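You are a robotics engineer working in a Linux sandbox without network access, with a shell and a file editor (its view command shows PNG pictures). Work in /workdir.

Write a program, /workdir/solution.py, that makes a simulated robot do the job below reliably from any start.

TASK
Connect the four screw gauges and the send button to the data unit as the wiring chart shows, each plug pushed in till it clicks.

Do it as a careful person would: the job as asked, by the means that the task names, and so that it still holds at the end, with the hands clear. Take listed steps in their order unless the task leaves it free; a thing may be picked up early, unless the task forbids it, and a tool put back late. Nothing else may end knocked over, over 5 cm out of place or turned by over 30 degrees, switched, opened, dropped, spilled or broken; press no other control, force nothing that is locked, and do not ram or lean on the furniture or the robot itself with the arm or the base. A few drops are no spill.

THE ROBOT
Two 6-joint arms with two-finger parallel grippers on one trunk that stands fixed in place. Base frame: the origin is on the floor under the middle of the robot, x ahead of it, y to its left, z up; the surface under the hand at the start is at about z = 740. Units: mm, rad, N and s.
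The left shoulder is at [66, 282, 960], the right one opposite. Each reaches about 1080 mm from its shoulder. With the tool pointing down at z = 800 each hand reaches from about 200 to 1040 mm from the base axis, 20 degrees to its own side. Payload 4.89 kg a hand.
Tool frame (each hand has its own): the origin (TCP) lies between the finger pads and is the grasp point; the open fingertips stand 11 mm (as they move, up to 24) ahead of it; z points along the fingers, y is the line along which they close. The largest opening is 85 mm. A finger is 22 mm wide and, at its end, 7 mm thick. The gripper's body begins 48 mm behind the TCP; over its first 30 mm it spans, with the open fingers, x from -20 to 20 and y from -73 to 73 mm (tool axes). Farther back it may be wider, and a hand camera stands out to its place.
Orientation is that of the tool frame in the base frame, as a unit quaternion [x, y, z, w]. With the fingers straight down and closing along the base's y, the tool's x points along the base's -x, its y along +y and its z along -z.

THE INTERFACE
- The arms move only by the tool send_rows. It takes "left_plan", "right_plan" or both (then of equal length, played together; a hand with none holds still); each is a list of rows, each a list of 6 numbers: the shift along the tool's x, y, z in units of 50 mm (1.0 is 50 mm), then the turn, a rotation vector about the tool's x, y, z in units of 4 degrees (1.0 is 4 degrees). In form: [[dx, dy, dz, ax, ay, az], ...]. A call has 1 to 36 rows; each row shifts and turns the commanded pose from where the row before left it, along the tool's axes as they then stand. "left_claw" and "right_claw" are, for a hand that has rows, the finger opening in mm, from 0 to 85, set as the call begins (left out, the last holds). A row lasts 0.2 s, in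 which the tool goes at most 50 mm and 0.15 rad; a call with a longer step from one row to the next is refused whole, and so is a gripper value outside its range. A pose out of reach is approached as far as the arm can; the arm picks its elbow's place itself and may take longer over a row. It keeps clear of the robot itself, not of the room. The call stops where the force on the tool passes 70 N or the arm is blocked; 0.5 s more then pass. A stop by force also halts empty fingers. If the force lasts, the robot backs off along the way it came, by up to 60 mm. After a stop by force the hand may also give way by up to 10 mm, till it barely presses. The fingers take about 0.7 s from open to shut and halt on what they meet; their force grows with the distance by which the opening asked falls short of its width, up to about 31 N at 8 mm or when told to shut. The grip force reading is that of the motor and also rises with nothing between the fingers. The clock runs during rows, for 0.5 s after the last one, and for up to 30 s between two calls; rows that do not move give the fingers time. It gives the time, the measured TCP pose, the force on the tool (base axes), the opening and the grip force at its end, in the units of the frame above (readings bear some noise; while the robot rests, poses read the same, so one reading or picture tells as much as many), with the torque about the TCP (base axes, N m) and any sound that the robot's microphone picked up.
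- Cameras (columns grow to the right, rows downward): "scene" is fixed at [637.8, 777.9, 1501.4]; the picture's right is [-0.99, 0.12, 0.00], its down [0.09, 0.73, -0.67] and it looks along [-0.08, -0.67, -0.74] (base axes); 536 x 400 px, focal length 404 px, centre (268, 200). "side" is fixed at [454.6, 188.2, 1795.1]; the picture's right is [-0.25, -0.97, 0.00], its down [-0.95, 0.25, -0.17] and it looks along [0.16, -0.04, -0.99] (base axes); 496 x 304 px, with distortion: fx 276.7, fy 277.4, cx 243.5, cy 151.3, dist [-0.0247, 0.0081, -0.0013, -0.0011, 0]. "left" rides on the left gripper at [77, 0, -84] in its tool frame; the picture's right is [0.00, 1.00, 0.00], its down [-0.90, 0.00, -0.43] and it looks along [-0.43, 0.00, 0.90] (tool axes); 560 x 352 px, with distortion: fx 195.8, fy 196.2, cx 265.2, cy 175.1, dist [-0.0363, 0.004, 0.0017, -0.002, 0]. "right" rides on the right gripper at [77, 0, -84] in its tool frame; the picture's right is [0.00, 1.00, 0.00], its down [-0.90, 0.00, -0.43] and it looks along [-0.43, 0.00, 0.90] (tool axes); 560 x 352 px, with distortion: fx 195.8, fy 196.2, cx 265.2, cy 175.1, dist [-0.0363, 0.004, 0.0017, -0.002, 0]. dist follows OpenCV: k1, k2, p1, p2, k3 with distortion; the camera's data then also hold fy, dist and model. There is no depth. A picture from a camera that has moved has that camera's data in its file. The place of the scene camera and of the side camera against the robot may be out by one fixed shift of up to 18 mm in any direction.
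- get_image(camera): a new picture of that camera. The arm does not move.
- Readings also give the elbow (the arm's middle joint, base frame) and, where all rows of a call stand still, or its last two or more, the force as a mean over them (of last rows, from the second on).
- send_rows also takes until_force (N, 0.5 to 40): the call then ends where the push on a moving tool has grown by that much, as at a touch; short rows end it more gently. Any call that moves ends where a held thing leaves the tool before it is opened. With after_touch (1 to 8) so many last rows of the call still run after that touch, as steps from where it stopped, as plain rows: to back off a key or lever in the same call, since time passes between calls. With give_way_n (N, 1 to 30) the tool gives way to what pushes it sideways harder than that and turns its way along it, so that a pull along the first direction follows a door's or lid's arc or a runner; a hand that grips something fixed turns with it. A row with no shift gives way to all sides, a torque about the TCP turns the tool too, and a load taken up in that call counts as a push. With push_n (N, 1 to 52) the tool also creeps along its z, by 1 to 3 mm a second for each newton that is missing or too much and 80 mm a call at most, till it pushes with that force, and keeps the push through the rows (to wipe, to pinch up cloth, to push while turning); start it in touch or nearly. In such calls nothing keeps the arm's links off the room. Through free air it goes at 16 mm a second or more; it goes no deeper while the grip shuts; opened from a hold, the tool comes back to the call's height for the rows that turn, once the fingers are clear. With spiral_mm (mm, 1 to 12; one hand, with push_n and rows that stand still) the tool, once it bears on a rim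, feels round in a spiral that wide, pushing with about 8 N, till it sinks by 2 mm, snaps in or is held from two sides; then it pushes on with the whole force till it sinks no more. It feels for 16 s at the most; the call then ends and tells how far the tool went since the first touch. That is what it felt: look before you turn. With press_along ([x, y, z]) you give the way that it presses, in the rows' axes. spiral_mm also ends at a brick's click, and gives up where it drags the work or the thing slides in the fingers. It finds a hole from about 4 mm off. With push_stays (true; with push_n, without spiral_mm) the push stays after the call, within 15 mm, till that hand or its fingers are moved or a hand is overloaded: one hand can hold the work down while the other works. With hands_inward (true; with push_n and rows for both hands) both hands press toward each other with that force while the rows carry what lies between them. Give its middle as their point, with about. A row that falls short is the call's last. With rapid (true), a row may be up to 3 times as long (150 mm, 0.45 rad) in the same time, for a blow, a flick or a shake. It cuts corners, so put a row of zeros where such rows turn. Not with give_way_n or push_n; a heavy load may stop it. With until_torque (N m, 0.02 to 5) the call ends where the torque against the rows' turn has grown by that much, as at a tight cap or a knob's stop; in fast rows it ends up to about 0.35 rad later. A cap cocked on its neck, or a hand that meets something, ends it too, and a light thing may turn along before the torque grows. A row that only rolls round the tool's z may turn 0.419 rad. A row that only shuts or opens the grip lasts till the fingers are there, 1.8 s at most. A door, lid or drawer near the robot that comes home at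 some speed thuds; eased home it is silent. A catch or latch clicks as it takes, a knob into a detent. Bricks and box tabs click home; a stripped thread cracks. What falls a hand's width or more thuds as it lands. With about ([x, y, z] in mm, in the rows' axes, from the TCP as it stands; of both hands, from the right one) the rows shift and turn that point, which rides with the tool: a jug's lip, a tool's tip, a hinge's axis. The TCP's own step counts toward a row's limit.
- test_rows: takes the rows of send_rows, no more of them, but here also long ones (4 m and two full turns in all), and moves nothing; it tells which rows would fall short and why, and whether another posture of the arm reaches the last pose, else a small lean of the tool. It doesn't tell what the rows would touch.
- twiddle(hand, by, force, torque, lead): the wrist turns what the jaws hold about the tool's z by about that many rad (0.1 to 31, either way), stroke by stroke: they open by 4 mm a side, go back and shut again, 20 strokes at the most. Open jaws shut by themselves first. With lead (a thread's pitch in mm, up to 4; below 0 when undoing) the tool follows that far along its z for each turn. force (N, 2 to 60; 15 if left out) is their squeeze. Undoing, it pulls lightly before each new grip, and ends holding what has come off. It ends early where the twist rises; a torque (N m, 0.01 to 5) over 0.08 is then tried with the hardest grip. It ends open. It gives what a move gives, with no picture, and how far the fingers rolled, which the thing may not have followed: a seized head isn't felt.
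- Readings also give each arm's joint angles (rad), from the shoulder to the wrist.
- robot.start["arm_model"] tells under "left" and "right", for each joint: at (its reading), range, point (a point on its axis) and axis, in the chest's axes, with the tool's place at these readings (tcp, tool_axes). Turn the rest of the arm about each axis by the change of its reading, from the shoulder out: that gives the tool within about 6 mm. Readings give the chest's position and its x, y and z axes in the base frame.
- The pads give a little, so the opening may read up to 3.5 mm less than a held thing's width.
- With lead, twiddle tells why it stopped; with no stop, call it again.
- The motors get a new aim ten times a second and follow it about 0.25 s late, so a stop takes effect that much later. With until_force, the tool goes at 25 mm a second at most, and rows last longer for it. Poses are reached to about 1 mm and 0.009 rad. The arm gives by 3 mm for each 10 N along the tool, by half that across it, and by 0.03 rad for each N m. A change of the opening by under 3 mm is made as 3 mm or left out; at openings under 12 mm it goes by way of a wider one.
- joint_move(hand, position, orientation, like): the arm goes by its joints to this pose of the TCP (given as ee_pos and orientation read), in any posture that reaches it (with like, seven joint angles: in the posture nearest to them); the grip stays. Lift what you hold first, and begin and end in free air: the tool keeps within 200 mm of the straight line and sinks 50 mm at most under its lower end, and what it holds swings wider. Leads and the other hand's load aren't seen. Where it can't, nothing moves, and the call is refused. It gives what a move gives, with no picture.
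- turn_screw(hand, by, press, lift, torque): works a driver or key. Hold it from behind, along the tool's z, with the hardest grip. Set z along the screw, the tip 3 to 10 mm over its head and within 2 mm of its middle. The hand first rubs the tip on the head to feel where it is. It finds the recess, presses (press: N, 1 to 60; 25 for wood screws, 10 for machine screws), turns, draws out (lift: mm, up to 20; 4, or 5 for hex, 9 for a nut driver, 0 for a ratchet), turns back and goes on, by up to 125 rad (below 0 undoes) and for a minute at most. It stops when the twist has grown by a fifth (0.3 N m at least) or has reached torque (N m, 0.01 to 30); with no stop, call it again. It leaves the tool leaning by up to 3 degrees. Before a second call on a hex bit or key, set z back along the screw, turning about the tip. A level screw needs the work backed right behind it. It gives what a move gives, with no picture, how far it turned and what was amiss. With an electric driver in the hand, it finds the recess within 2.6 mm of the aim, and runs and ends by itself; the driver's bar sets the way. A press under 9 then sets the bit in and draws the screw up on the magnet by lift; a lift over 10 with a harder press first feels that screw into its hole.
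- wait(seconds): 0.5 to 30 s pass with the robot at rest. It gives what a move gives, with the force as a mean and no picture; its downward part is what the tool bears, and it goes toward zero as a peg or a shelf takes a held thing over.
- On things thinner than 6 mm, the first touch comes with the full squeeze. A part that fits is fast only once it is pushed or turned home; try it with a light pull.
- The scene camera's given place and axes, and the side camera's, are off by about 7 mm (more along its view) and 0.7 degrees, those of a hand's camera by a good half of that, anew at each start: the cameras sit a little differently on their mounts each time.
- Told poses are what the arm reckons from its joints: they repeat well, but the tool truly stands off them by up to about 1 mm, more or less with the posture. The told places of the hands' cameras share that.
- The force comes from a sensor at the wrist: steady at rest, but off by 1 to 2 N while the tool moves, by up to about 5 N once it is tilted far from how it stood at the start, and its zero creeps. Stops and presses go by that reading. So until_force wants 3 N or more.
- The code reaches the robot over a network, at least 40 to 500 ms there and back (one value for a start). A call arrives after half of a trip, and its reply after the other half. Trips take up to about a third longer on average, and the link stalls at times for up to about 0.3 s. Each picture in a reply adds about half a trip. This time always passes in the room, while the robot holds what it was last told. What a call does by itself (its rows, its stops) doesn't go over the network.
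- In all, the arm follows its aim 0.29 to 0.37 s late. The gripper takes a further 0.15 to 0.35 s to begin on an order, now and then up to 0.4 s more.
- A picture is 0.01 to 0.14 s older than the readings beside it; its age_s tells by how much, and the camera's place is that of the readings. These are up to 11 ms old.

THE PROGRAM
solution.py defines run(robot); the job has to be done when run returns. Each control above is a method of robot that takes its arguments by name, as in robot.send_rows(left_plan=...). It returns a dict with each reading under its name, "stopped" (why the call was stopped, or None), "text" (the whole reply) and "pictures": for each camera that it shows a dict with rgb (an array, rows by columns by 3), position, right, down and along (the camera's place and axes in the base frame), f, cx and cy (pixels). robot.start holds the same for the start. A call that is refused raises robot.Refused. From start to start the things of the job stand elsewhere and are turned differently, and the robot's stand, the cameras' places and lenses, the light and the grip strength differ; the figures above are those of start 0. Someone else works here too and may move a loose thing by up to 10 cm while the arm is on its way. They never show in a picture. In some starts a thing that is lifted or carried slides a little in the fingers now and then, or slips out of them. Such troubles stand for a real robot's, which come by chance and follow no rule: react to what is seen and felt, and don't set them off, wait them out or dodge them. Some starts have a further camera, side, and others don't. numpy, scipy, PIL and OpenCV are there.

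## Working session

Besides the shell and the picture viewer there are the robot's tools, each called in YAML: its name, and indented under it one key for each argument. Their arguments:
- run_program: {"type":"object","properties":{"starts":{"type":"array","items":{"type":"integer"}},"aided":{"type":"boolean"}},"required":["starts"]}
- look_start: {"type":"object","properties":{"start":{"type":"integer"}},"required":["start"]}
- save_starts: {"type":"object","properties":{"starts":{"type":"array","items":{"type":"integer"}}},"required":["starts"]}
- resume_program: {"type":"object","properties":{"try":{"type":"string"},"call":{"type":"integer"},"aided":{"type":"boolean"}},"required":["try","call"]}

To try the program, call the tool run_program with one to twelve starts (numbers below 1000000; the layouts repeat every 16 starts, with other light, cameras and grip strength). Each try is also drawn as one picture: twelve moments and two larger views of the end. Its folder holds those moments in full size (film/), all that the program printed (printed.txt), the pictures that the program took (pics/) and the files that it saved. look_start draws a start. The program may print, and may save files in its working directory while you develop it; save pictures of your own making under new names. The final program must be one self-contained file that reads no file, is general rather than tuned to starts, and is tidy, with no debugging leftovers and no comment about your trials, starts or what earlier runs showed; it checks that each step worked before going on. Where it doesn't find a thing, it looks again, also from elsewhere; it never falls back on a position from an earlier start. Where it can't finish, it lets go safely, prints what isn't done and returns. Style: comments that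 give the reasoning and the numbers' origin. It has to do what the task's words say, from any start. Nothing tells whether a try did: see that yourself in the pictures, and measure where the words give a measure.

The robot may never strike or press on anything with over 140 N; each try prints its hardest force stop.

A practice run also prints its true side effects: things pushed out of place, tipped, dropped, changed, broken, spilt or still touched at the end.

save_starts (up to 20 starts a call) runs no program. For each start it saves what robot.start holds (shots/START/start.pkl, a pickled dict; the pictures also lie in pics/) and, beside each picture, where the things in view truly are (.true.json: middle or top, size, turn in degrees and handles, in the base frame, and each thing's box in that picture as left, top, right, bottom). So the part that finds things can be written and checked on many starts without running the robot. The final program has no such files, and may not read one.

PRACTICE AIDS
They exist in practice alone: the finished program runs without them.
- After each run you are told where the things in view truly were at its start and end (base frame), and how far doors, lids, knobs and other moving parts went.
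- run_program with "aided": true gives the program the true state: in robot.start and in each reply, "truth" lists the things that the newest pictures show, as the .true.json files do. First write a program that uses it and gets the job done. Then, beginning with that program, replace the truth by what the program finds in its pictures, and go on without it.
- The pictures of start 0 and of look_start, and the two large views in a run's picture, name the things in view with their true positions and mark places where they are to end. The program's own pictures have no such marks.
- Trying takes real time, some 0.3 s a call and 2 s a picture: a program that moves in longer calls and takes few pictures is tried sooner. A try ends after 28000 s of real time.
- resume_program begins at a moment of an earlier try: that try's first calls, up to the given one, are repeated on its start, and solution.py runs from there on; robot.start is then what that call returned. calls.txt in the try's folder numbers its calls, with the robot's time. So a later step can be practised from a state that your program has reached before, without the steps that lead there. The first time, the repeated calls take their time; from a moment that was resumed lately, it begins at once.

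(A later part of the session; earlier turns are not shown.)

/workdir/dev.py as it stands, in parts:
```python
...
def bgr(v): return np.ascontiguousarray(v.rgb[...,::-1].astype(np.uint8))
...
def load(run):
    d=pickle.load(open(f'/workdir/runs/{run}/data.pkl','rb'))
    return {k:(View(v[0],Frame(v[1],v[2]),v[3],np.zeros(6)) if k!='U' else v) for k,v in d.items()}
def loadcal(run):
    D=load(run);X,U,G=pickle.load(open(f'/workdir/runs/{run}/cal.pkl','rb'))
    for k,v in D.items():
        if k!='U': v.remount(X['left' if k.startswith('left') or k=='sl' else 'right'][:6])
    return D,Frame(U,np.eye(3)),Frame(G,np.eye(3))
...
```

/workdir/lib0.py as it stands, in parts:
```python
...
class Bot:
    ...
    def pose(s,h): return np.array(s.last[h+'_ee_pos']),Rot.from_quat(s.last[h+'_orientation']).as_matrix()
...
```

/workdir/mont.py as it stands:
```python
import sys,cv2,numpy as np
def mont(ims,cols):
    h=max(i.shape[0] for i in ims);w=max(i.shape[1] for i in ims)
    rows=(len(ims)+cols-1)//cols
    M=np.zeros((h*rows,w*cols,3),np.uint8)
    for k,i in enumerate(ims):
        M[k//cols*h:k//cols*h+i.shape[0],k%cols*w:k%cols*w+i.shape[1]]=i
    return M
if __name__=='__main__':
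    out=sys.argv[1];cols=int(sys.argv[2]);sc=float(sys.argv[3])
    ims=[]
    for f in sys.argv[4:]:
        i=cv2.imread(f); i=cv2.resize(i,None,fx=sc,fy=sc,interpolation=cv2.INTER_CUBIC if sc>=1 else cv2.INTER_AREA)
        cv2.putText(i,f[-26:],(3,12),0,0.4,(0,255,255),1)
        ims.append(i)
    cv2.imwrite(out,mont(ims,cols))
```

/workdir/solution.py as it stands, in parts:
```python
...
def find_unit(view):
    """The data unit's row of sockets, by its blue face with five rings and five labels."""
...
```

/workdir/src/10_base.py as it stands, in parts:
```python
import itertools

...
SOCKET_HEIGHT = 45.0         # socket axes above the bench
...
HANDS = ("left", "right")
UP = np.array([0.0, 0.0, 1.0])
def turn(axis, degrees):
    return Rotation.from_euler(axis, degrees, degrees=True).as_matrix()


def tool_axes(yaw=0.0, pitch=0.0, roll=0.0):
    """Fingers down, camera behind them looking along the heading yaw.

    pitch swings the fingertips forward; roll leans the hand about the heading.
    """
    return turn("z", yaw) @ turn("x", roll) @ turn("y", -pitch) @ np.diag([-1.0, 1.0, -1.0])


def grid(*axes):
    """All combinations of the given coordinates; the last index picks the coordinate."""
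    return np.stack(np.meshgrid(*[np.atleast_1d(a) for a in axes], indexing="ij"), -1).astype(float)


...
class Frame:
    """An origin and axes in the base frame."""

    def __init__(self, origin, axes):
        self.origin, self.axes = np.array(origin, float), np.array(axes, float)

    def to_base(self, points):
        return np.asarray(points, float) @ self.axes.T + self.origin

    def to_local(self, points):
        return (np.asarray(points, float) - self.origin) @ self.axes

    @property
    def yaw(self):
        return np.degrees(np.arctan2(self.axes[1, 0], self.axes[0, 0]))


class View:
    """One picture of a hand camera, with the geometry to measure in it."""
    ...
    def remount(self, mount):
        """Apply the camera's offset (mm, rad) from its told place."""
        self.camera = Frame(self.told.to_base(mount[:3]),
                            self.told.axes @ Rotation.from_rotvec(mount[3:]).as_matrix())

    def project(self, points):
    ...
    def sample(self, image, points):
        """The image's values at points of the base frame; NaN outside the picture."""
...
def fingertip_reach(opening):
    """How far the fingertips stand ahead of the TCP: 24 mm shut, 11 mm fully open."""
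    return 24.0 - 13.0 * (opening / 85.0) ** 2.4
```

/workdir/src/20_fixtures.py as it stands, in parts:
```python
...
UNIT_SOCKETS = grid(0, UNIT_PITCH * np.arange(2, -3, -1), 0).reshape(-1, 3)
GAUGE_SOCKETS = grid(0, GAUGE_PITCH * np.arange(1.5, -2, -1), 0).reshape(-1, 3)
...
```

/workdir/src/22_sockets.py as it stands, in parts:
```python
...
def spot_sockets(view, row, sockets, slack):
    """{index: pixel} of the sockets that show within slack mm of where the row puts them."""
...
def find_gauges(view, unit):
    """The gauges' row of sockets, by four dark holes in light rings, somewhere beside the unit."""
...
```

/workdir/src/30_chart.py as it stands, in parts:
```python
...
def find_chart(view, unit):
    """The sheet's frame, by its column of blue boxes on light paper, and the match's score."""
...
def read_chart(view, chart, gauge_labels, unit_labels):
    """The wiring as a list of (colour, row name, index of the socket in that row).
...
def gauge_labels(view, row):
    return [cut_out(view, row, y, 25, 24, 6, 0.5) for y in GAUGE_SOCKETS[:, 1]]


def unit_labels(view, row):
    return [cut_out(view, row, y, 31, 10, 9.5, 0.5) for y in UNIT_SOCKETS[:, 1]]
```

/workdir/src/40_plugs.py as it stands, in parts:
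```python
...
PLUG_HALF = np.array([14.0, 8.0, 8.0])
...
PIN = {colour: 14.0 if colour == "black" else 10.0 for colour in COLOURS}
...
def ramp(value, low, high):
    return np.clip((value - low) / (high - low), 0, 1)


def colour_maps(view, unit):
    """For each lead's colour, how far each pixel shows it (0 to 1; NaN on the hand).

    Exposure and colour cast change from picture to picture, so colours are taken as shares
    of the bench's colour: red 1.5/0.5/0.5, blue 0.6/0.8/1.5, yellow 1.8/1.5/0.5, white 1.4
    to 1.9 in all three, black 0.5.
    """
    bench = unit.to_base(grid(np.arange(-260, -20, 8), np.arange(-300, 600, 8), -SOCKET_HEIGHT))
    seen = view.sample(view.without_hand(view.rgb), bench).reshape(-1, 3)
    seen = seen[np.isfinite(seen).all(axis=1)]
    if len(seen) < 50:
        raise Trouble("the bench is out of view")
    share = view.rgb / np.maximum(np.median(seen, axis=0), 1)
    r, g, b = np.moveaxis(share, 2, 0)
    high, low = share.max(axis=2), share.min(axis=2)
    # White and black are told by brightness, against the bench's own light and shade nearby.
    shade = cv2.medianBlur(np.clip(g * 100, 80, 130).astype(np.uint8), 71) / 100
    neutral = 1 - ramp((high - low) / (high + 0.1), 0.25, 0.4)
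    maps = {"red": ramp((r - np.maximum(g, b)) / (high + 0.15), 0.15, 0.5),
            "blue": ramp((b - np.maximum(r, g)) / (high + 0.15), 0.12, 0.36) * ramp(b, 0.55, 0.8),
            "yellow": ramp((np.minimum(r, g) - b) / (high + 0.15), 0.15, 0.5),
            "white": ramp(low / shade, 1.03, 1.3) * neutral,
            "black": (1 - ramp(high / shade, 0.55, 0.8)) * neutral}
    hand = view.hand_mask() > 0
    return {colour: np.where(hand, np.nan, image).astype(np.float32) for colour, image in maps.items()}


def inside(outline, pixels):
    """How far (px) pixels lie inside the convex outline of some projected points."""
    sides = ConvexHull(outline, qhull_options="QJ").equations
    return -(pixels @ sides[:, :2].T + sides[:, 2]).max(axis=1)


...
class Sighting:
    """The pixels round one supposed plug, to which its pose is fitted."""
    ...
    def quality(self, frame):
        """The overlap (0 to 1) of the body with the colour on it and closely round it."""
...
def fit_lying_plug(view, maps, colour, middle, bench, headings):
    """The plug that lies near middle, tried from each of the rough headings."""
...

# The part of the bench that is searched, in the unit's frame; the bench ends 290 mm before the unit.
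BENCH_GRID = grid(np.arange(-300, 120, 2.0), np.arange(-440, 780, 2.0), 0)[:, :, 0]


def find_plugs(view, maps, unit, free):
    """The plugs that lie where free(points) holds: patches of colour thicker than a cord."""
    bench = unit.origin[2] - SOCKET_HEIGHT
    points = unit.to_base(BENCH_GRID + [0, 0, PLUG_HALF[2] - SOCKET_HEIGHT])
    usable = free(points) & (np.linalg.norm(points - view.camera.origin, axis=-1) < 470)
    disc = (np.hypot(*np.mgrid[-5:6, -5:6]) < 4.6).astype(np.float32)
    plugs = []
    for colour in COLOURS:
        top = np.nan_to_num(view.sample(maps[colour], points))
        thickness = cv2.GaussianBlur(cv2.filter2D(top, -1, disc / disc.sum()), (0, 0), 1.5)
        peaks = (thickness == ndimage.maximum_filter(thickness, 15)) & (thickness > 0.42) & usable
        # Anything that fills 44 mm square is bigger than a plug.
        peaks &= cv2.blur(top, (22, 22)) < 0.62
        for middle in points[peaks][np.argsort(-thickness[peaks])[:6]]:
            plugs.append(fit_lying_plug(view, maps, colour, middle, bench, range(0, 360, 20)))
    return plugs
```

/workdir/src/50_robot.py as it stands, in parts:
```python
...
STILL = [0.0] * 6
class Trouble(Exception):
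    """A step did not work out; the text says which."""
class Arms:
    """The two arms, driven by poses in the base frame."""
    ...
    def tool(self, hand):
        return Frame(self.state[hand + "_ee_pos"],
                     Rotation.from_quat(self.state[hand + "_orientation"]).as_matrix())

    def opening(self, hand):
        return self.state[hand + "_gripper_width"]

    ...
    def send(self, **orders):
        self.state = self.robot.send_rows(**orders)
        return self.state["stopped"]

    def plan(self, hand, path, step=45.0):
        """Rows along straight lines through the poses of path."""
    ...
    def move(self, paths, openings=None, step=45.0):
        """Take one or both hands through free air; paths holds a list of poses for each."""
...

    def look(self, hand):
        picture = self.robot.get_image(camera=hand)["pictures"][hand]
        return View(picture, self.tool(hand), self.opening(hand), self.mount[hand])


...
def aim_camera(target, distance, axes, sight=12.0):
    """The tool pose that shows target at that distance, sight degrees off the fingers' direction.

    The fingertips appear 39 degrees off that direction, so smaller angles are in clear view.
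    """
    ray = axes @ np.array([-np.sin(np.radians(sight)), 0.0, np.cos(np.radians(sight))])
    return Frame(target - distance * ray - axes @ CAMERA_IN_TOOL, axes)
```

```bash
cd /workdir && df -h . | tail -1 && cat > src/24_calibrate.py <<'E'


ROW_SOCKETS = {"unit": UNIT_SOCKETS, "gauges": GAUGE_SOCKETS}


def calibrate(views, rows):
    """One hand camera's true mounting and the rows' poses, from pictures taken at different tilts.

    A camera sits up to 9 mm and half a degree off its told place, far more than a socket
    forgives. That offset turns with the hand while the sockets stay, which tells them apart.
    """
    guess = np.concatenate([np.zeros(6)] + [np.append(row.origin, row.yaw) for row in rows.values()])
    spread = np.array([5, 5, 5, 0.01, 0.01, 0.01] + [20, 20, 20, 5] * len(rows))

    def place(values):
        for view in views:
            view.remount(values[:6])
        return {name: Frame(pose[:3], turn("z", pose[3])) for name, pose in zip(rows, values[6:].reshape(-1, 4))}

    def misfit(values):
        placed = place(values)
        errors = [view.project(placed[name].to_base(ROW_SOCKETS[name][index])) - pixel
                  for view, name, index, pixel in spotted]
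        return np.concatenate(errors + [0.3 * (values - guess) / spread])

    values = guess
    for slack in (14, 5):
        spotted = [(view, name, index, pixel) for name, row in place(values).items() for view in views
                   for index, pixel in spot_sockets(view, row, ROW_SOCKETS[name], slack).items()]
        fit = least_squares(misfit, values, loss="soft_l1", f_scale=0.5, x_scale="jac")
        values = fit.x
    if len(spotted) < 3 * len(views) or np.median(np.abs(fit.fun)) > 0.4:
        raise Trouble("the sockets were not seen well enough to measure them")
    return values[:6], place(values)
E
cat > src/55_room.py <<'E'


# ---------------------------------------------------------------------------
# Room for the hand
# ---------------------------------------------------------------------------
class Box:
    """A block between two corners in some frame."""

    def __init__(self, frame, low, high):
        self.frame, self.low, self.high = frame, np.array(low, float), np.array(high, float)

    def corners(self):
        return self.frame.to_base(grid(*zip(self.low, self.high)).reshape(-1, 3))

    def distance(self, points):
        """How far the nearest of the points is from the block; below 0 if it lies inside."""
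        local = self.frame.to_local(points)
        beyond = np.maximum(self.low - local, local - self.high)
        return (np.linalg.norm(np.maximum(beyond, 0), axis=1) + np.minimum(beyond.max(axis=1), 0)).min()


def fixture_boxes(rows):
    """The unit's case and the gauges' base plate, blocks and dials."""
    unit, gauges = rows["unit"], rows["gauges"]
    return [Box(unit, [0, -114, -45], [110, 114, 56]),
            Box(gauges, [-6, -142, -45], [120, 142, -30]),
            Box(gauges, [0, -135, -45], [120, 135, 37]),
            Box(gauges, [21, -140, 37], [120, 140, 230])]


def plug_boxes(frame):
    """A plug's body, and the pin and sleeve on its axis."""
    return [Box(frame, -PLUG_HALF, PLUG_HALF), Box(frame, [-CORD_EXIT, -3, -3], [24, 3, 3])]


@functools.lru_cache
def hand_outline(opening):
    """Points on the skin of the hand in its tool frame, from the robot's description and pictures."""
    tip, inner = fingertip_reach(opening), opening / 2
    stations = [-100, -70, -22, -10, 0, tip - 7, tip]
    points = []
    for z in np.linspace(tip, -100, 26):
        deep = 11 if z > -10 else 20
        wide = np.interp(z, stations, [68, 68, inner + 30, inner + 20, inner + 12, inner + 12, inner + 7])
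        across = np.linspace(inner, wide, 3 if z > 0 else 6)
        points += [grid(np.linspace(-deep, deep, 5), np.r_[across, -across], z).reshape(-1, 3)]
    angles = np.arange(24) * np.pi / 12
    points += [np.column_stack([45 * np.cos(angles), 45 * np.sin(angles), np.full(24, z)])
               for z in range(-100, -300, -15)]
    points += [grid([-55, 65, 102], np.arange(-30, 31, 15), [-84, -102, -120]).reshape(-1, 3)]   # case, camera
    return np.concatenate(points)


def clearance(tool, opening, boxes):
    points = tool.to_base(hand_outline(round(opening)))
    return min((box.distance(points) for box in boxes), default=np.inf)


def within_reach(hand, tool):
    """Whether the arm gets there, by the link lengths and joint ranges of its model.

    The arms turn about (60, +-420) at a height of 960. The wrist lies 242 mm behind the TCP,
    100 mm ahead of the forearm's end and 127 mm aside; upper arm and forearm span 817 mm.
    The hand rolls 175 degrees either way from the arm's own direction.
    """
    wrist = tool.to_base([0, 0, -242]) - [60, 420 if hand == "left" else -420, 960]
    radial = np.sqrt(max(wrist[0] ** 2 + wrist[1] ** 2 - 127 ** 2, 0))
    heading = np.arctan2(-tool.axes[0, 1], tool.axes[1, 1])
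    roll = np.degrees(heading - np.arctan2(wrist[1], wrist[0]))
    return np.hypot(radial - 100, wrist[2]) < 795 and abs(roll) < 165
E
sed -i 's/^import itertools/import functools\nimport itertools/' src/10_base.py
python3 - <<'E'
import sys; sys.path.insert(0,'/workdir')
from dev import *
ims=[]
for r in (0,5,13,15):
    D=load(f'009_start{r}');U=Frame(D['U'],np.eye(3));s,G=find_gauges(D['left5'],U)
    R={}
    for h in HANDS:
        t=time.time();m,rows=calibrate([v for k,v in D.items() if k.startswith(h)],{'unit':U,'gauges':G});R[h]=rows
        print(r,h,m[:3],np.degrees(m[3:]),rows['unit'].origin,round(rows['unit'].yaw,2),rows['gauges'].origin,round(rows['gauges'].yaw,2),round(time.time()-t,1))
        D['s'+h[0]].remount(m)
    rows={'unit':R['right']['unit'],'gauges':R['left']['gauges']}
    if r in (0,5):
      for k in ('sl','sr','left1','right3'):
        v=D[k];im=cv2.resize(bgr(v),None,fx=1.5,fy=1.5,interpolation=cv2.INTER_CUBIC)
        for b in fixture_boxes(rows)+[Box(Frame(rows['unit'].to_base([0,-200,-45]),np.eye(3)),[-32,-32,0],[32,32,40])]:
            c=b.corners()
            for i in range(8):
                for j in (1,2,4):
                    if not i&j:
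                        P=(v.project(np.linspace(c[i],c[i|j],10))+.5)*1.5-.5
                        cv2.polylines(im,[np.round(P*16).astype(np.int32)],False,(0,255,0),1,cv2.LINE_AA,4)
        if r==0: ims.append(im)
cv2.imwrite('/workdir/v/a.png',mont(ims,2))
E
```

```text
/dev/vda        252G  1.6G   80G   2% /
0 left [ 3.89  0.7  -1.14] [-0.03  0.35 -0.01] [718.  -2. 785.] 0.0 [709.79 323.73 785.44] 0.13 0.3
0 right [-4.38 -2.45 -4.21] [ 0.24  0.41 -0.14] [708.77  -6.02 785.05] 0.18 [707.35 324.29 784.86] 0.45 0.4
5 left [-3.98 -3.52 -5.89] [-0.28 -0.2  -0.15] [ 911.55 -104.18  785.38] 0.04 [910.4  226.21 785.56] 0.08 0.4
5 right [-4.57  0.86 -1.81] [-0.03 -0.21  0.23] [ 910.85 -104.55  784.44] 0.11 [910.16 225.66 784.31] 0.18 0.3
13 left [ 3.55 -2.85 -0.24] [-0.29 -0.14 -0.08] [ 862.01 -104.62  785.71] 0.33 [860.66 224.74 785.36] 0.29 0.2
13 right [ 1.78 -1.2   9.34] [ 0.25  0.55 -0.23] [ 860.83 -107.09  785.55] -0.1 [862.01 223.84 785.13] -0.17 0.2
15 left [ 2.28  3.66 -5.22] [-0.35 -0.03 -0.01] [759.92  94.77 785.81] -0.14 [759.62 425.27 785.96] -0.01 0.2
15 right [ 1.94 -1.16 -7.12] [0.08 0.26 0.08] [759.16  93.29 785.02] -0.13 [759.2  423.7  784.86] 0.31 0.3
```

View /workdir/v/a.png

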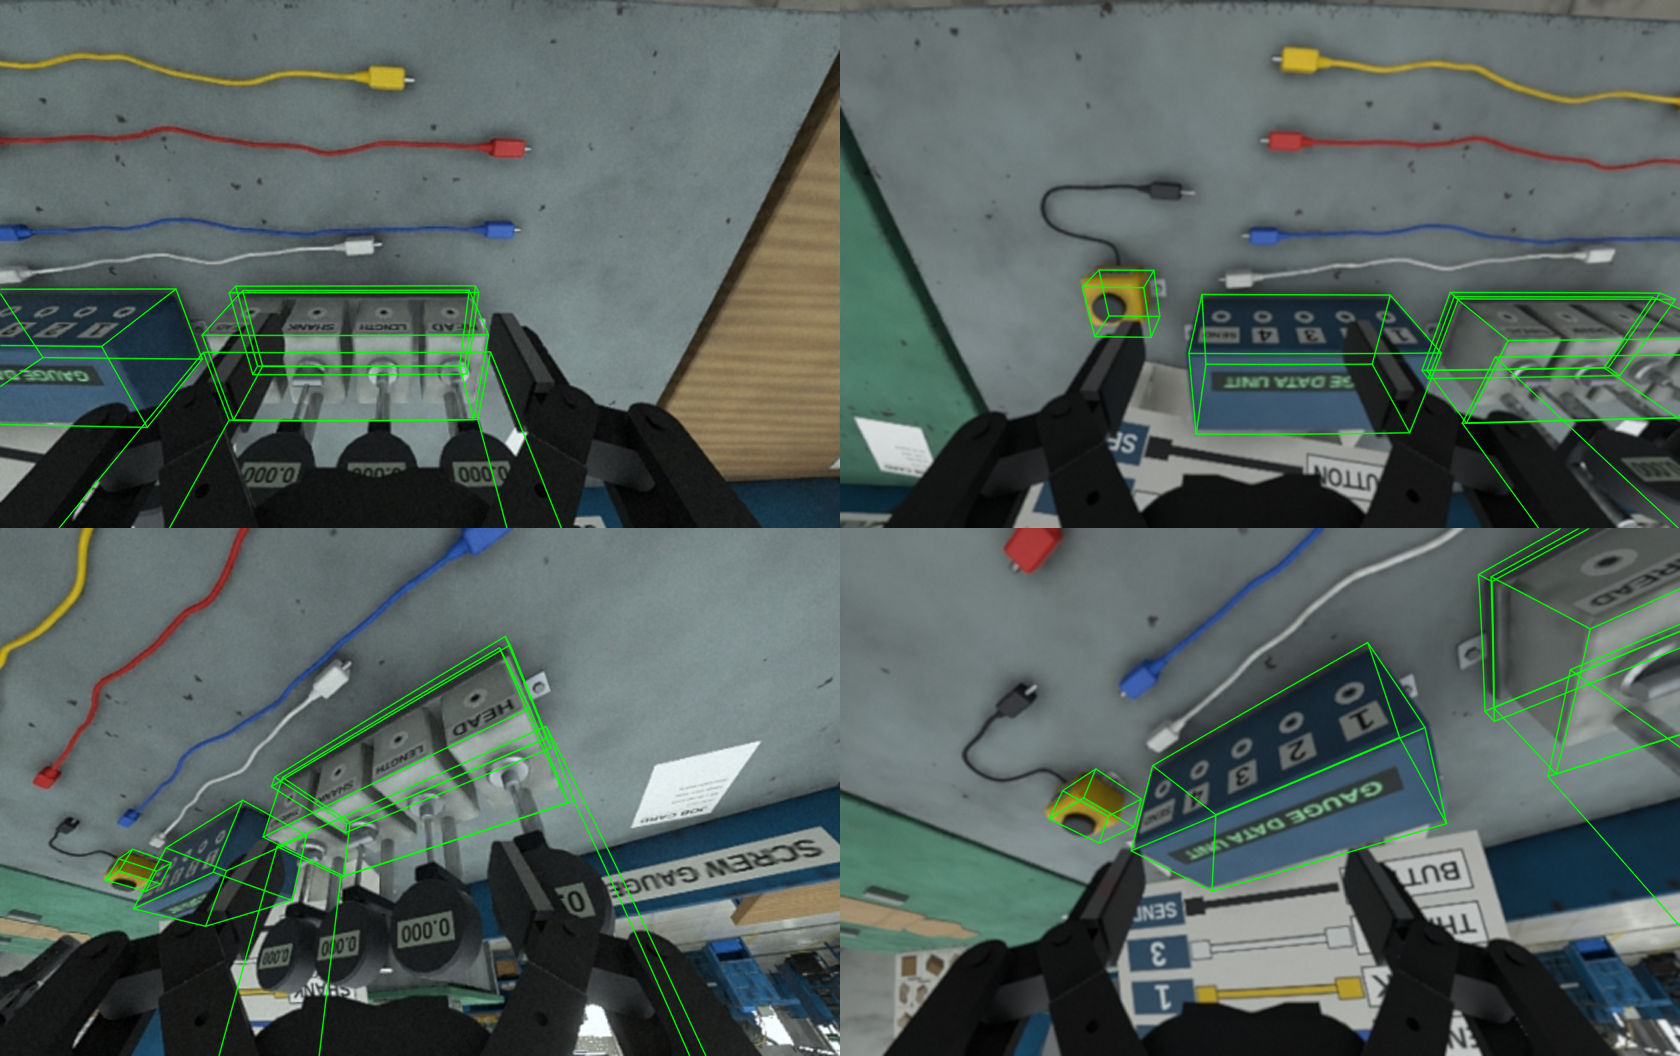

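```bash
cd /workdir && python3 mont.py v/a.png 3 1.15 shots/0/pics/000_scene.png shots/0/pics/000_side.png shots/4/pics/000_scene.png runs/009_start5/film/$(ls runs/009_start5/film | sed -n 6p) shots/12/pics/000_scene.png runs/009_start13/pics/002_right.png; ls runs/009_start5/film
```

```text
00_0s.png
01_0s.png
02_6s.png
03_6s.png
04_11s.png
05_11s.png
06_18s.png
07_18s.png
08_25s.png
09_25s.png
10_25s.png
11_25s.png
```

View /workdir/v/a.png

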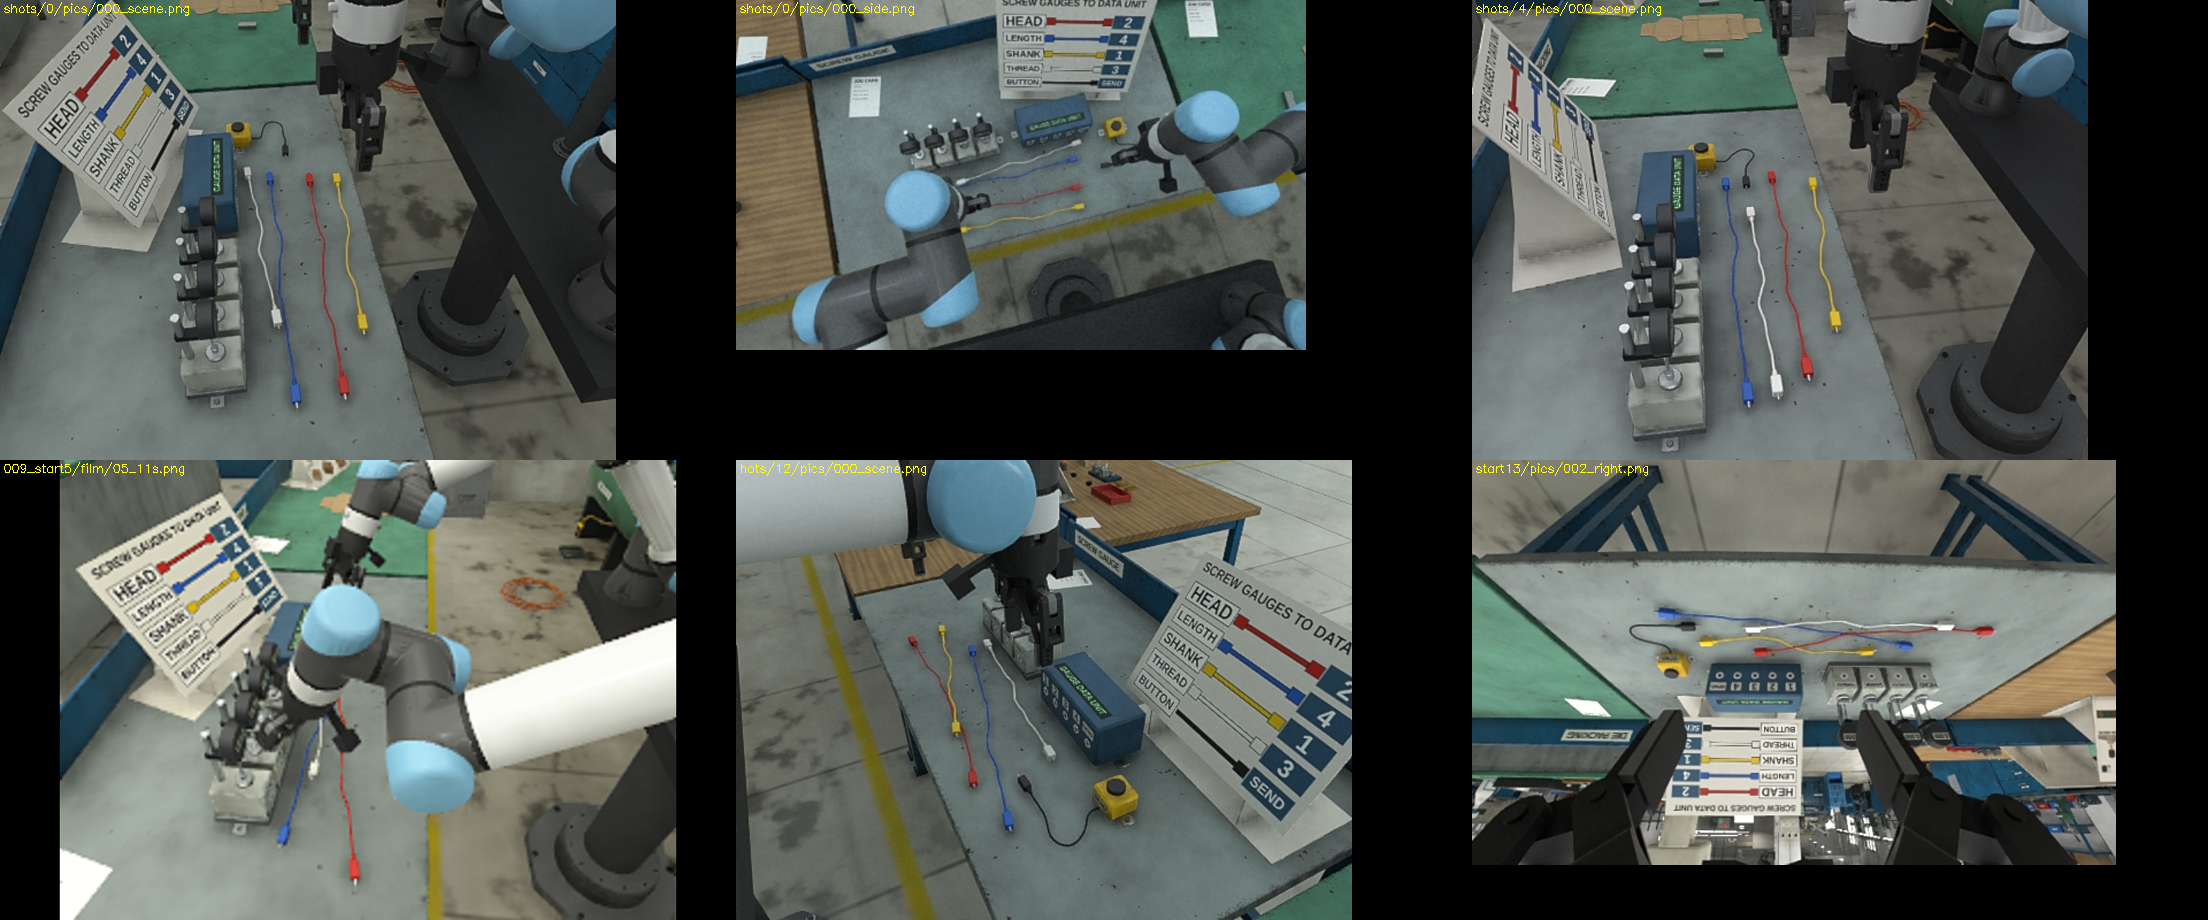

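```bash
cd /workdir && python3 - <<'E'
import re
p='src/40_plugs.py';s=open(p).read()
s=s[:s.index('# The part of the bench that is searched')]
s+='''# The part of the bench that is searched, in the unit's frame; the bench ends 290 mm before the unit.
BENCH_GRID = grid(np.arange(-296, 60, 2.0), np.arange(-420, 720, 2.0), -SOCKET_HEIGHT)[:, :, 0]


def without_boxes(view, maps, boxes):
    """The colour maps with NaN where these known things show."""
    mask = np.zeros(view.rgb.shape[:2], np.uint8)
    for box in boxes:
        corners = box.corners()
        if (view.camera.to_local(corners)[:, 2] > 20).all():
            cv2.fillConvexPoly(mask, cv2.convexHull(np.round(view.project(corners)).astype(np.int32)), 1)
    return {colour: np.where(mask, np.nan, image).astype(np.float32) for colour, image in maps.items()}


def find_plugs(view, maps, unit, colours):
    """The plugs of these colours that lie on the bench: patches of colour thicker than a cord."""
    bench = unit.origin[2] - SOCKET_HEIGHT
    points = unit.to_base(BENCH_GRID + [0, 0, PLUG_HALF[2]])
    near = np.linalg.norm(points - view.camera.origin, axis=-1) < 490
    disc = (np.hypot(*np.mgrid[-5:6, -5:6]) < 4.6).astype(np.float32)
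    plugs = []
    for colour in colours:
        top = np.nan_to_num(view.sample(maps[colour], points))
        thickness = cv2.GaussianBlur(cv2.filter2D(top, -1, disc / disc.sum()), (0, 0), 1.5)
        peaks = (thickness == ndimage.maximum_filter(thickness, 15)) & (thickness > 0.42) & near
        # Anything that fills 44 mm square is bigger than a plug.
        peaks &= cv2.blur(top, (22, 22)) < 0.62
        for middle in points[peaks][np.argsort(-thickness[peaks])[:5]]:
            plugs.append(fit_lying_plug(view, maps, colour, middle, bench, range(0, 360, 20)))
    return plugs


def find_button(view, maps, unit):
    """The send button's case: the one yellow patch that is far bigger than a plug."""
    points = unit.to_base(BENCH_GRID + [0, 0, 25])
    yellow = (np.nan_to_num(view.sample(maps["yellow"], points)) > 0.5).astype(np.uint8)
    # Closing fills in the black cap; opening wipes out the yellow lead.
    solid = cv2.morphologyEx(yellow, cv2.MORPH_CLOSE, np.ones((19, 19), np.uint8))
    solid = cv2.morphologyEx(solid, cv2.MORPH_OPEN, np.ones((21, 21), np.uint8))
    solid &= np.linalg.norm(points - view.camera.origin, axis=-1) < 490
    labels, count = ndimage.label(solid)
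    if not count:
        raise Trouble("the send button is not in view")
    middle = points[labels == 1 + np.argmax(ndimage.sum(yellow, labels, range(1, count + 1)))].mean(axis=0)
    return Box(Frame(middle, unit.axes), [-38, -38, -25], [38, 38, 40])


def seated(socket, out=0.0, roll=0.0):
    """A plug in this socket, out mm short of home; at home its body is 1 mm from the face."""
    return Frame(socket.to_base([-PLUG_HALF[0] - 1 - out, 0, 0]), socket.axes @ turn("x", roll))


def fit_seated_plug(view, maps, colour, socket):
    """How far (mm) the plug in this socket stands out from home, and how well it shows there."""
    sighting = Sighting(view, maps, colour, seated(socket, 4).origin, 30)
    if len(sighting.pixels) < 100:
        return 0.0, 0.0
    values = sighting.fit(lambda v: seated(socket, *v), [2, 0], [10, 20])
    return values[0], sighting.quality(seated(socket, *values))
'''
s=s.replace('ramp(low / shade, 1.03, 1.3)','ramp(low / shade, 1.08, 1.33)')
open(p,'w').write(s)
E
cat > src/60_plan.py <<'E'


# ---------------------------------------------------------------------------
# Choosing how to take a plug
# ---------------------------------------------------------------------------
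PLUG_WIDTH = 2 * PLUG_HALF[1]
GRASP_OPENING = 25.0         # 4.5 mm of play a side, little enough to keep other cords out
GRASP_PITCH = 16.0           # leans the hand off the sockets' face and the gauges' dials
LOW_TIPS, HIGH_TIPS = 1.5, 5.5   # fingertips above the bench: a full grip, or clear over a 4.5 mm cord


def grasp_pose(plug, tips=LOW_TIPS):
    """The tool pose with the pads on the plug's sides and their lowest corner tips above the bench."""
    axes = tool_axes(plug.yaw, GRASP_PITCH)
    height = tips + 11 * np.sin(np.radians(GRASP_PITCH))
    tip = plug.to_base([-1, 0, height - PLUG_HALF[2]])
    return Frame(tip - axes[:, 2] * fingertip_reach(PLUG_WIDTH), axes)


def shifted(frame, shift):
    return Frame(frame.origin + shift, frame.axes)


def can_grasp(plug, fixed, loose, margin=0.0):
    """Whether the open hand fits round the plug between the fixed and the loose things."""
    tool = grasp_pose(plug)
    return (clearance(tool, GRASP_OPENING, fixed) > 4 + margin
            and clearance(tool, GRASP_OPENING, loose) > 1.5 + margin / 2)


def drag_pose(plug, row, fixed):
    """The tool pose with the shut fingertips on the plug's back, as upright as there is room for.

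    The hand turns its narrow side to the sockets' face. None if even that does not fit.
    """
    for pitch in (0, 6, 12, 18, 24):
        axes = tool_axes(row.yaw, pitch)
        tip = plug.to_base([0, 0, PLUG_HALF[2]])
        tool = Frame(tip - axes[:, 2] * fingertip_reach(0), axes)
        if all(clearance(shifted(tool, lift * UP), 0, fixed) > 3 for lift in (-3, 25, 55)):
            return tool
    return None


def plug_axis(plug):
    return plug.to_base(grid(np.arange(-24, 25, 6), 0, 0).reshape(-1, 3))


def drag_shift(plug, row, fixed, others, waiting):
    """The shortest slide that leaves the plug where it can be grasped, or None.

    The slide keeps off the other plugs, and does not end in the lane that a waiting plug needs.
    """
    shifts = grid(np.arange(-150, 31, 6), np.arange(-72, 73, 8), 0).reshape(-1, 3) @ row.axes.T
    ends = row.to_local(plug.origin + shifts)
    cost = np.linalg.norm(shifts, axis=1) + 500 * (ends[:, 0] < -250)       # keep off the bench's edge
    for other in waiting:
        apart = ends - row.to_local(other.origin)
        cost += 60 * ((np.abs(apart[:, 1]) < 50) & (apart[:, 0] < 0) & (ends[:, 0] > -135))
    loose = [box for other in others for box in plug_boxes(other)]
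    for shift in shifts[np.argsort(cost)]:
        swept = np.concatenate([plug_axis(plug) + share * shift for share in np.linspace(0, 1, 20)])
        in_the_way = any(box.distance(swept) < min(box.distance(plug_axis(plug)) - 1, 12) for box in loose + fixed)
        if not in_the_way and can_grasp(shifted(plug, shift), fixed, loose, margin=8):
            return shift
    return None
E
cat > src/70_job.py <<'E'


# ---------------------------------------------------------------------------
# The job
# ---------------------------------------------------------------------------
GOOD_SIGHT = 0.6             # plugs overlap their outline by 0.7 to 0.95, cords and shadows by under 0.55
HOVER = 55.0                 # from this far above a grasp the plug shows clear of the fingers
PUSH_N = 20.0                # a plug clicks at about 16 N and slides in the fingers at about 33 N
CORD_N = 6.0                 # a seated plug comes out at about 8 N
# Hand tilts (yaw, pitch, roll) and distances for measuring the sockets.
MEASURING_VIEWS = ((0, 55, 0, 260), (35, 25, 0, 240), (0, 15, 0, 220), (-35, 25, 0, 240),
                   (0, 35, -30, 220), (0, 35, 30, 220), (0, 40, 0, 190))
OWN_ROW = {"left": "gauges", "right": "unit"}


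class Link:
    """One plug's place in the wiring."""

    def __init__(self, colour, row, index, socket):
        self.colour, self.row, self.index, self.socket = colour, row, index, socket
        self.home = False

    def __str__(self):
        return f"{self.colour} plug into socket {self.index + 1} from the left of the {self.row}"


class Job:
    def __init__(self, robot):
        self.arms = Arms(robot)
        self.rows, self.links, self.fixtures = {}, [], []
        self.loose = []

    # ----- getting to know the bench -----

    def locate_rows(self):
        self.arms.move({"right": [Frame([480, -60, 1050], tool_axes(0, 30))],
                        "left": [Frame([500, 450, 1050], tool_axes(0, 30))]})
        score, unit = find_unit(self.arms.look("right"))
        self.arms.move({"left": [aim_camera(unit.to_base([0, 350, 0]), 260, tool_axes(unit.yaw, 40), 18)],
                        "right": [Frame(unit.to_base([-110, -50, 330]), tool_axes(unit.yaw, 58))]})
        score, gauges = find_gauges(self.arms.look("left"), unit)
        self.rows = {"unit": unit, "gauges": gauges}

    def measure_rows(self):
        views = {hand: [] for hand in HANDS}
        for yaw, pitch, roll, distance in MEASURING_VIEWS:
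            self.arms.move({hand: [aim_camera(self.rows[name].to_base([0, 20 if hand == "left" else -10, 0]),
                                              distance + (20 if hand == "left" else 0),
                                              tool_axes(self.rows[name].yaw + yaw, pitch, roll), 18)]
                            for hand, name in OWN_ROW.items()})
            for hand in HANDS:
                views[hand].append(self.arms.look(hand))
        for hand, name in OWN_ROW.items():
            self.arms.mount[hand], rows = calibrate(views[hand], self.rows)
            self.rows[name] = rows[name]
        self.fixtures = fixture_boxes(self.rows)
        return views["left"][-1], views["right"][-1]

    def prepare(self):
        self.locate_rows()
        chart_view = self.arms.look("right")
        left, right = self.measure_rows()
        chart_view.remount(self.arms.mount["right"])
        unit = self.rows["unit"]
        score, chart = find_chart(chart_view, unit)
        wiring = read_chart(chart_view, chart, gauge_labels(left, self.rows["gauges"]), unit_labels(right, unit))
        self.links = [Link(colour, name, index, Frame(self.rows[name].to_base(ROW_SOCKETS[name][index]),
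                                                      self.rows[name].axes)) for colour, name, index in wiring]
        self.fixtures.append(find_button(right, colour_maps(right, unit), unit))

    @property
    def bench(self):
        return np.mean([row.origin[2] for row in self.rows.values()]) - SOCKET_HEIGHT

    def fixed(self, every_socket=False):
        """All that the hand must not touch: the fixtures and the plugs that are home."""
        return self.fixtures + [box for link in self.links if link.home or every_socket
                                for box in plug_boxes(seated(link.socket))]

    def lookout(self, hand):
        """From here a hand's camera sees its half of the bench, from the sockets to the front edge."""
        row = self.rows[OWN_ROW[hand]]
        return Frame(row.to_base([-100, 40 if hand == "left" else -50, 190]), tool_axes(row.yaw))

    def survey(self):
        self.arms.move({hand: [self.lookout(hand)] for hand in HANDS}, {hand: 85 for hand in HANDS})
        unit = self.rows["unit"]
        found = []
        for hand in HANDS:
            view = self.arms.look(hand)
            maps = colour_maps(view, unit)
            for link in self.links:
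                if link.home and link.row == OWN_ROW[hand]:
                    self.check_home(view, maps, link)
            colours = {link.colour for link in self.links if not link.home}
            found += find_plugs(view, without_boxes(view, maps, self.fixed()), unit, colours)
        self.loose = []
        for plug in sorted(found, key=lambda p: p.distance / 1000 - p.quality):
            same = [p for p in self.loose if p.colour == plug.colour]
            wanted = sum(link.colour == plug.colour and not link.home for link in self.links)
            if (plug.quality > GOOD_SIGHT - 0.1 and len(same) < wanted
                    and all(np.linalg.norm(p.frame.origin - plug.frame.origin) > 15 for p in same)):
                self.loose.append(plug)

    def check_home(self, view, maps, link):
        return fit_seated_plug(view, maps, link.colour, link.socket)

    # ----- choosing the next step -----

    def others(self, plug):
        return [other.frame for other in self.loose if other is not plug]

    def graspable(self, plug):
        return can_grasp(plug.frame, self.fixed(), [box for other in self.others(plug) for box in plug_boxes(other)])

    def link_for(self, plug):
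        """A lead's ends keep their sides: the one farther left goes to the socket farther left."""
        links = sorted((link for link in self.links if link.colour == plug.colour and not link.home),
                       key=lambda link: link.socket.origin[1])
        ends = sorted((p for p in self.loose if p.colour == plug.colour), key=lambda p: p.frame.origin[1])
        if len(ends) == len(links):
            return links[ends.index(plug)]
        return links[-1] if plug.frame.axes[1, 0] > 0 else links[0]

    def hand_for(self, poses):
        """The hand on whose side the work lies, if it reaches all the poses, else the other."""
        middle = np.mean([row.origin[1] for row in self.rows.values()])
        order = HANDS if poses[-1].origin[1] > middle else HANDS[::-1]
        return next((hand for hand in order if all(within_reach(hand, pose) for pose in poses)), None)

    def from_face(self, plug):
        return -self.rows["unit"].to_local(plug.frame.origin)[0]

    def step(self):
        unit = self.rows["unit"]
        blocked = [plug for plug in self.loose if not self.graspable(plug)]
        for plug in sorted(blocked, key=self.from_face, reverse=True):
            shift = drag_shift(plug.frame, unit, self.fixed(every_socket=True), self.others(plug),
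                               [other.frame for other in blocked if other is not plug])
            if shift is not None and drag_pose(plug.frame, unit, self.fixed()):
                return self.drag(plug, shift)
        for plug in sorted(self.loose, key=self.from_face):
            if plug not in blocked:
                return self.connect(plug, self.link_for(plug))
        raise Trouble("no plug can be taken")

    # ----- handling plugs -----

    def approach(self, hand, pose, opening, sides):
        """Take one hand above a pose, and the other well aside from all the given y."""
        other = HANDS[hand == "left"]
        rest = self.lookout(other)
        y = max(rest.origin[1], max(sides) + 400) if other == "left" else min(rest.origin[1], min(sides) - 400)
        parked = Frame([min(rest.origin[0], 600), y, rest.origin[2] + 30], rest.axes)
        self.arms.move({hand: [shifted(pose, HOVER * UP)], other: [parked]}, {hand: opening})

    def look_closely(self, hand, plug):
        view = self.arms.look(hand)
        maps = without_boxes(view, colour_maps(view, self.rows["unit"]), self.fixed())
        fresh = fit_lying_plug(view, maps, plug.colour, plug.frame.origin, self.bench, [plug.frame.yaw])
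        if fresh.quality < GOOD_SIGHT:
            raise Trouble(f"the {plug.colour} plug is not where it was seen")
        plug.frame = fresh.frame

    def drag(self, plug, shift):
        unit = self.rows["unit"]
        pose = drag_pose(plug.frame, unit, self.fixed())
        hand = self.hand_for([pose])
        self.approach(hand, pose, 0, [pose.origin[1]])
        self.look_closely(hand, plug)
        pose = drag_pose(plug.frame, unit, self.fixed()) or pose
        self.arms.move({hand: [shifted(pose, 12 * UP)]})
        if not self.arms.feel(hand, [shifted(pose, -4 * UP)], 4, step=1.0):
            raise Trouble(f"the fingers missed the {plug.colour} plug")
        start = shifted(self.arms.tool(hand), -2 * UP)
        beyond = shifted(start, shift * (1 + 8 / np.linalg.norm(shift)))
        self.arms.move({hand: [start, beyond, shifted(start, shift)]}, step=3.0)
        self.arms.move({hand: [shifted(self.arms.tool(hand), HOVER * UP)]})

    def pick(self, hand, plug):
        """Grip the plug; returns the tool's pose in the plug's frame."""
        self.arms.move({hand: [shifted(grasp_pose(plug.frame), 24 * UP)]})
        for tips in (LOW_TIPS, HIGH_TIPS):
            pose = grasp_pose(plug.frame, tips)
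            if self.arms.feel(hand, [pose], 4, step=2.0):
                short = self.arms.tool(hand).origin[2] - pose.origin[2]
                if tips + short > HIGH_TIPS + 2:
                    raise Trouble(f"the fingers met something on top of the {plug.colour} plug")
                self.arms.move({hand: [shifted(self.arms.tool(hand), 1.2 * UP)]})
            self.arms.grip(hand, 0)
            if abs(self.arms.opening(hand) - PLUG_WIDTH) < 1.2:
                return plug.frame.relative(self.arms.tool(hand))
            self.arms.grip(hand, GRASP_OPENING)
        raise Trouble(f"the fingers did not close on the {plug.colour} plug alone")

    def carry(self, hand, hold, path):
        stopped = self.arms.feel(hand, [frame.carrying(hold) for frame in path], CORD_N, step=5.0)
        if stopped or abs(self.arms.opening(hand) - PLUG_WIDTH) > 1.5:
            raise Trouble(f"carrying the plug failed: {stopped}")

    def push_home(self, hand, link):
        along = self.arms.tool(hand).axes.T @ link.socket.axes[:, 0]
        self.arms.send(**{hand + "_plan": [STILL] * 3}, push_n=PUSH_N, spiral_mm=4, press_along=along.tolist())
        if "snap" not in str(self.arms.state.get("heard")):
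            raise Trouble(f"the {link.colour} plug did not click")
        link.home = True

    def let_go(self, hand):
        self.arms.grip(hand, GRASP_OPENING)
        tool = self.arms.tool(hand)
        self.arms.move({hand: [shifted(tool, -HOVER * tool.axes[:, 2])]}, step=20.0)

    def connect(self, plug, link):
        hand = self.hand_for([grasp_pose(plug.frame), grasp_pose(seated(link.socket))])
        self.approach(hand, grasp_pose(plug.frame), GRASP_OPENING, [plug.frame.origin[1], link.socket.origin[1]])
        self.look_closely(hand, plug)
        try:
            hold = self.pick(hand, plug)
            above = shifted(seated(link.socket, 40), 30 * UP)
            lifted = Frame(plug.frame.to_base([-15, 0, above.origin[2] - plug.frame.origin[2]]), plug.frame.axes)
            self.carry(hand, hold, [lifted, above])
            self.check_hold(hand, plug, hold)
            self.carry(hand, hold, [seated(link.socket, PIN[link.colour] + 3)])
            self.push_home(hand, link)
        finally:
            self.let_go(hand)

    def check_hold(self, hand, plug, hold):
        pass

    def work(self):
        self.prepare()
        self.links = [link for link in self.links if not (link.colour == "black" and link.row == "gauges")]
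        for _ in range(20):
            self.survey()
            if all(link.home for link in self.links):
                return
            try:
                self.step()
            except Trouble as trouble:
                print(trouble)


def run(robot):
    job = Job(robot)
    try:
        job.work()
    except (Trouble, robot.Refused) as trouble:
        print("Stopped:", trouble)
    for link in job.links:
        if not link.home:
            print("Not done:", link)
E
python3 - <<'E'
p='/workdir/src/10_base.py';s=open(p).read()
s=s.replace('''    @property
    def yaw(self):''','''    def relative(self, other):
        """Another frame as seen from this one."""
        return Frame(self.to_local(other.origin), self.axes.T @ other.axes)

    def carrying(self, relative):
        """The frame that stands to this one as relative says."""
        return Frame(self.to_base(relative.origin), self.axes @ relative.axes)

    @property
    def yaw(self):''')
open(p,'w').write(s)
p='/workdir/src/50_robot.py';s=open(p).read()
s=s.replace('''    def look(self, hand):''','''    def feel(self, hand, path, force, step):
        """Follow the path until the push on the tool grows by force; returns why it stopped, if it did."""
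        rows = self.plan(hand, path, step)
        for first in range(0, len(rows), 36):
            stopped = self.send(**{hand + "_plan": rows[first:first + 36]}, until_force=force)
            if stopped:
                return stopped
        return None

    def grip(self, hand, opening):
        self.send(**{hand + "_plan": [STILL] * 3, hand + "_claw": opening})

    def look(self, hand):''')
open(p,'w').write(s)
E
cat > hooks.py <<'E'


# ===== DEV HOOKS =====
import pickle as _pk, time as _time
np.set_printoptions(precision=1, suppress=True, linewidth=250)
_LOG = open('log.txt', 'w')
_VIEWS = []
_G = {}
def _log(*a):
    print('%6.1f' % _G['job'].arms.state['t'] if 'job' in _G else '', *a, file=_LOG, flush=True)
_print = print
def print(*a, **k):
    _print(*a, **k)
    if 'file' not in k: _log('PRINT', *a)
def _true(state, colour):
    t = state.get('truth') or []
    if isinstance(t, dict): t = t.get('things', [])
    return [x for x in t if x['name'] == colour + ' plug']
def _wrap(cls, name, before=None, after=None):
    f = getattr(cls, name)
    def g(self, *a, **k):
        if before: before(self, *a, **k)
        r = f(self, *a, **k)
        if after: after(self, r, *a, **k)
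        return r
    setattr(cls, name, g)
def _look(self, hand):
    rep = self.robot.get_image(camera=hand); p = rep['pictures'][hand]
    v = View(p, self.tool(hand), self.opening(hand), self.mount[hand])
    q = dict(p); q['rgb'] = cv2.imencode('.png', np.asarray(p['rgb']))[1]
    _VIEWS.append(dict(hand=hand, pic=q, origin=v.tool.origin, axes=v.tool.axes, opening=v.opening, t=rep['t'],
                       tag=_G.get('tag'), truth=rep.get('truth'), home=[l.home for l in _G['job'].links]))
    _G['last'] = rep
    _log('   look', len(_VIEWS) - 1, hand, _G.get('tag'))
    return v
Arms.look = _look
def _sent(self, r, **k):
    hands = [h for h in HANDS if h + '_plan' in k]
    if r or self.state.get('heard') or len(hands) == 1:
        h = hands[0]
        _log('     send', h, len(k[h + '_plan']), {a: b for a, b in k.items() if 'plan' not in a and a != 'press_along'}, self.tool(h).origin,
             'F', np.array(self.state[h + '_wrist_force']), 'w %.1f' % self.opening(h), 'g', self.state[h + '_gripper_force'],
             ('HEARD ' + str(self.state.get('heard'))) if self.state.get('heard') else '', (r or '')[:110],
             [l for l in self.state['text'].split('\n') if 'went since' in l] or '')
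_wrap(Arms, 'send', after=_sent)
def _tag(t):
    def f(self, *a, **k):
        _G['job'] = self; _G['tag'] = t
    return f
def _P(p): return '%s(%.0f,%.0f,%.0f q%.2f)' % (p.colour, *_G['job'].rows['unit'].to_local(p.frame.origin)[:2], p.frame.yaw, p.quality)
_wrap(Job, '__init__', after=lambda self, r, *a: _tag('prep')(self))
_wrap(Job, 'prepare', after=lambda self, r: _log('rows', [(n, f.origin, round(f.yaw, 2)) for n, f in self.rows.items()], 'mount', [m[:3] for m in self.arms.mount.values()],
      'button', self.rows['unit'].to_local(self.fixtures[-1].frame.origin), [(l.colour, l.row[0], l.index) for l in self.links]))
_wrap(Job, 'survey', before=_tag('survey'), after=lambda self, r, *a: _log('SURVEY', ' '.join(_P(p) for p in self.loose)))
_wrap(Job, 'check_home', after=lambda self, r, v, m, l: _log('   home?', l.colour, l.row, r and np.round(np.array(r) * [1, 100])))
_wrap(Job, 'drag', before=lambda self, p, s: _log('DRAG', _P(p), s))
_wrap(Job, 'connect', before=lambda self, p, l: _log('CONNECT', _P(p), l.row, l.index, l.socket.origin))
def _err(self, p):
    T = _true(_G['last'], p.colour)
    if not T: return ''
    c = p.frame.to_base([0 if p.colour == 'black' else -2, 0, 0])
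    t = min(T, key=lambda t: np.linalg.norm(t['centre'] - c))
    return 'err %s tilt %s' % (c - t['centre'], t.get('tilt'))
_wrap(Job, 'look_closely', before=_tag('hover'), after=lambda self, r, h, p: _log('   close', _P(p), _err(self, p)))
_run = run
def run(robot):
    try:
        _run(robot)
    finally:
        j = _G['job']
        _pk.dump(dict(views=_VIEWS, mount=j.arms.mount, rows={n: (f.origin, f.axes) for n, f in j.rows.items()},
                      button=j.fixtures[-1].frame.origin if j.fixtures else None,
                      links=[(l.colour, l.row, l.index) for l in j.links]), open('views.pkl', 'wb'))
        _print('t', j.arms.state['t'], 'pics', len(_VIEWS))
E
cat > mk.sh <<'E'
#!/bin/bash
cd /workdir; cat src/*.py > solution.py; [ "$1" = final ] || cat hooks.py >> solution.py; python3 -m py_compile solution.py && wc -l solution.py
E
chmod +x mk.sh; ./mk.sh
python3 - <<'E'
import sys; sys.path.insert(0,'/workdir')
from dev import *
for r in (0,5,13,15):
    D,U,G=loadcal(f'009_start{r}')
    for k in ('right5','right2','sr'):
        v=D[k]
        try: print(r,k,U.to_local(find_button(v,colour_maps(v,U),U).frame.origin))
        except Trouble as e: print(r,k,e)
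E
```

```text
1100 solution.py
0 right5 [ -14.58 -189.91  -20.  ]
0 right2 [  -7.02 -205.41  -20.  ]
0 sr [ -13. -205.  -20.]
5 right5 [ -14.15 -191.34  -20.  ]
5 right2 [  -7.56 -196.56  -20.  ]
5 sr the send button is not in view
13 right5 [ -13.56 -192.83  -20.  ]
13 right2 [  -7.83 -204.32  -20.  ]
13 sr [ -14. -204.  -20.]
15 right5 [ -14.88 -192.08  -20.  ]
15 right2 [  -8.01 -205.3   -20.  ]
15 sr the send button is not in view
```

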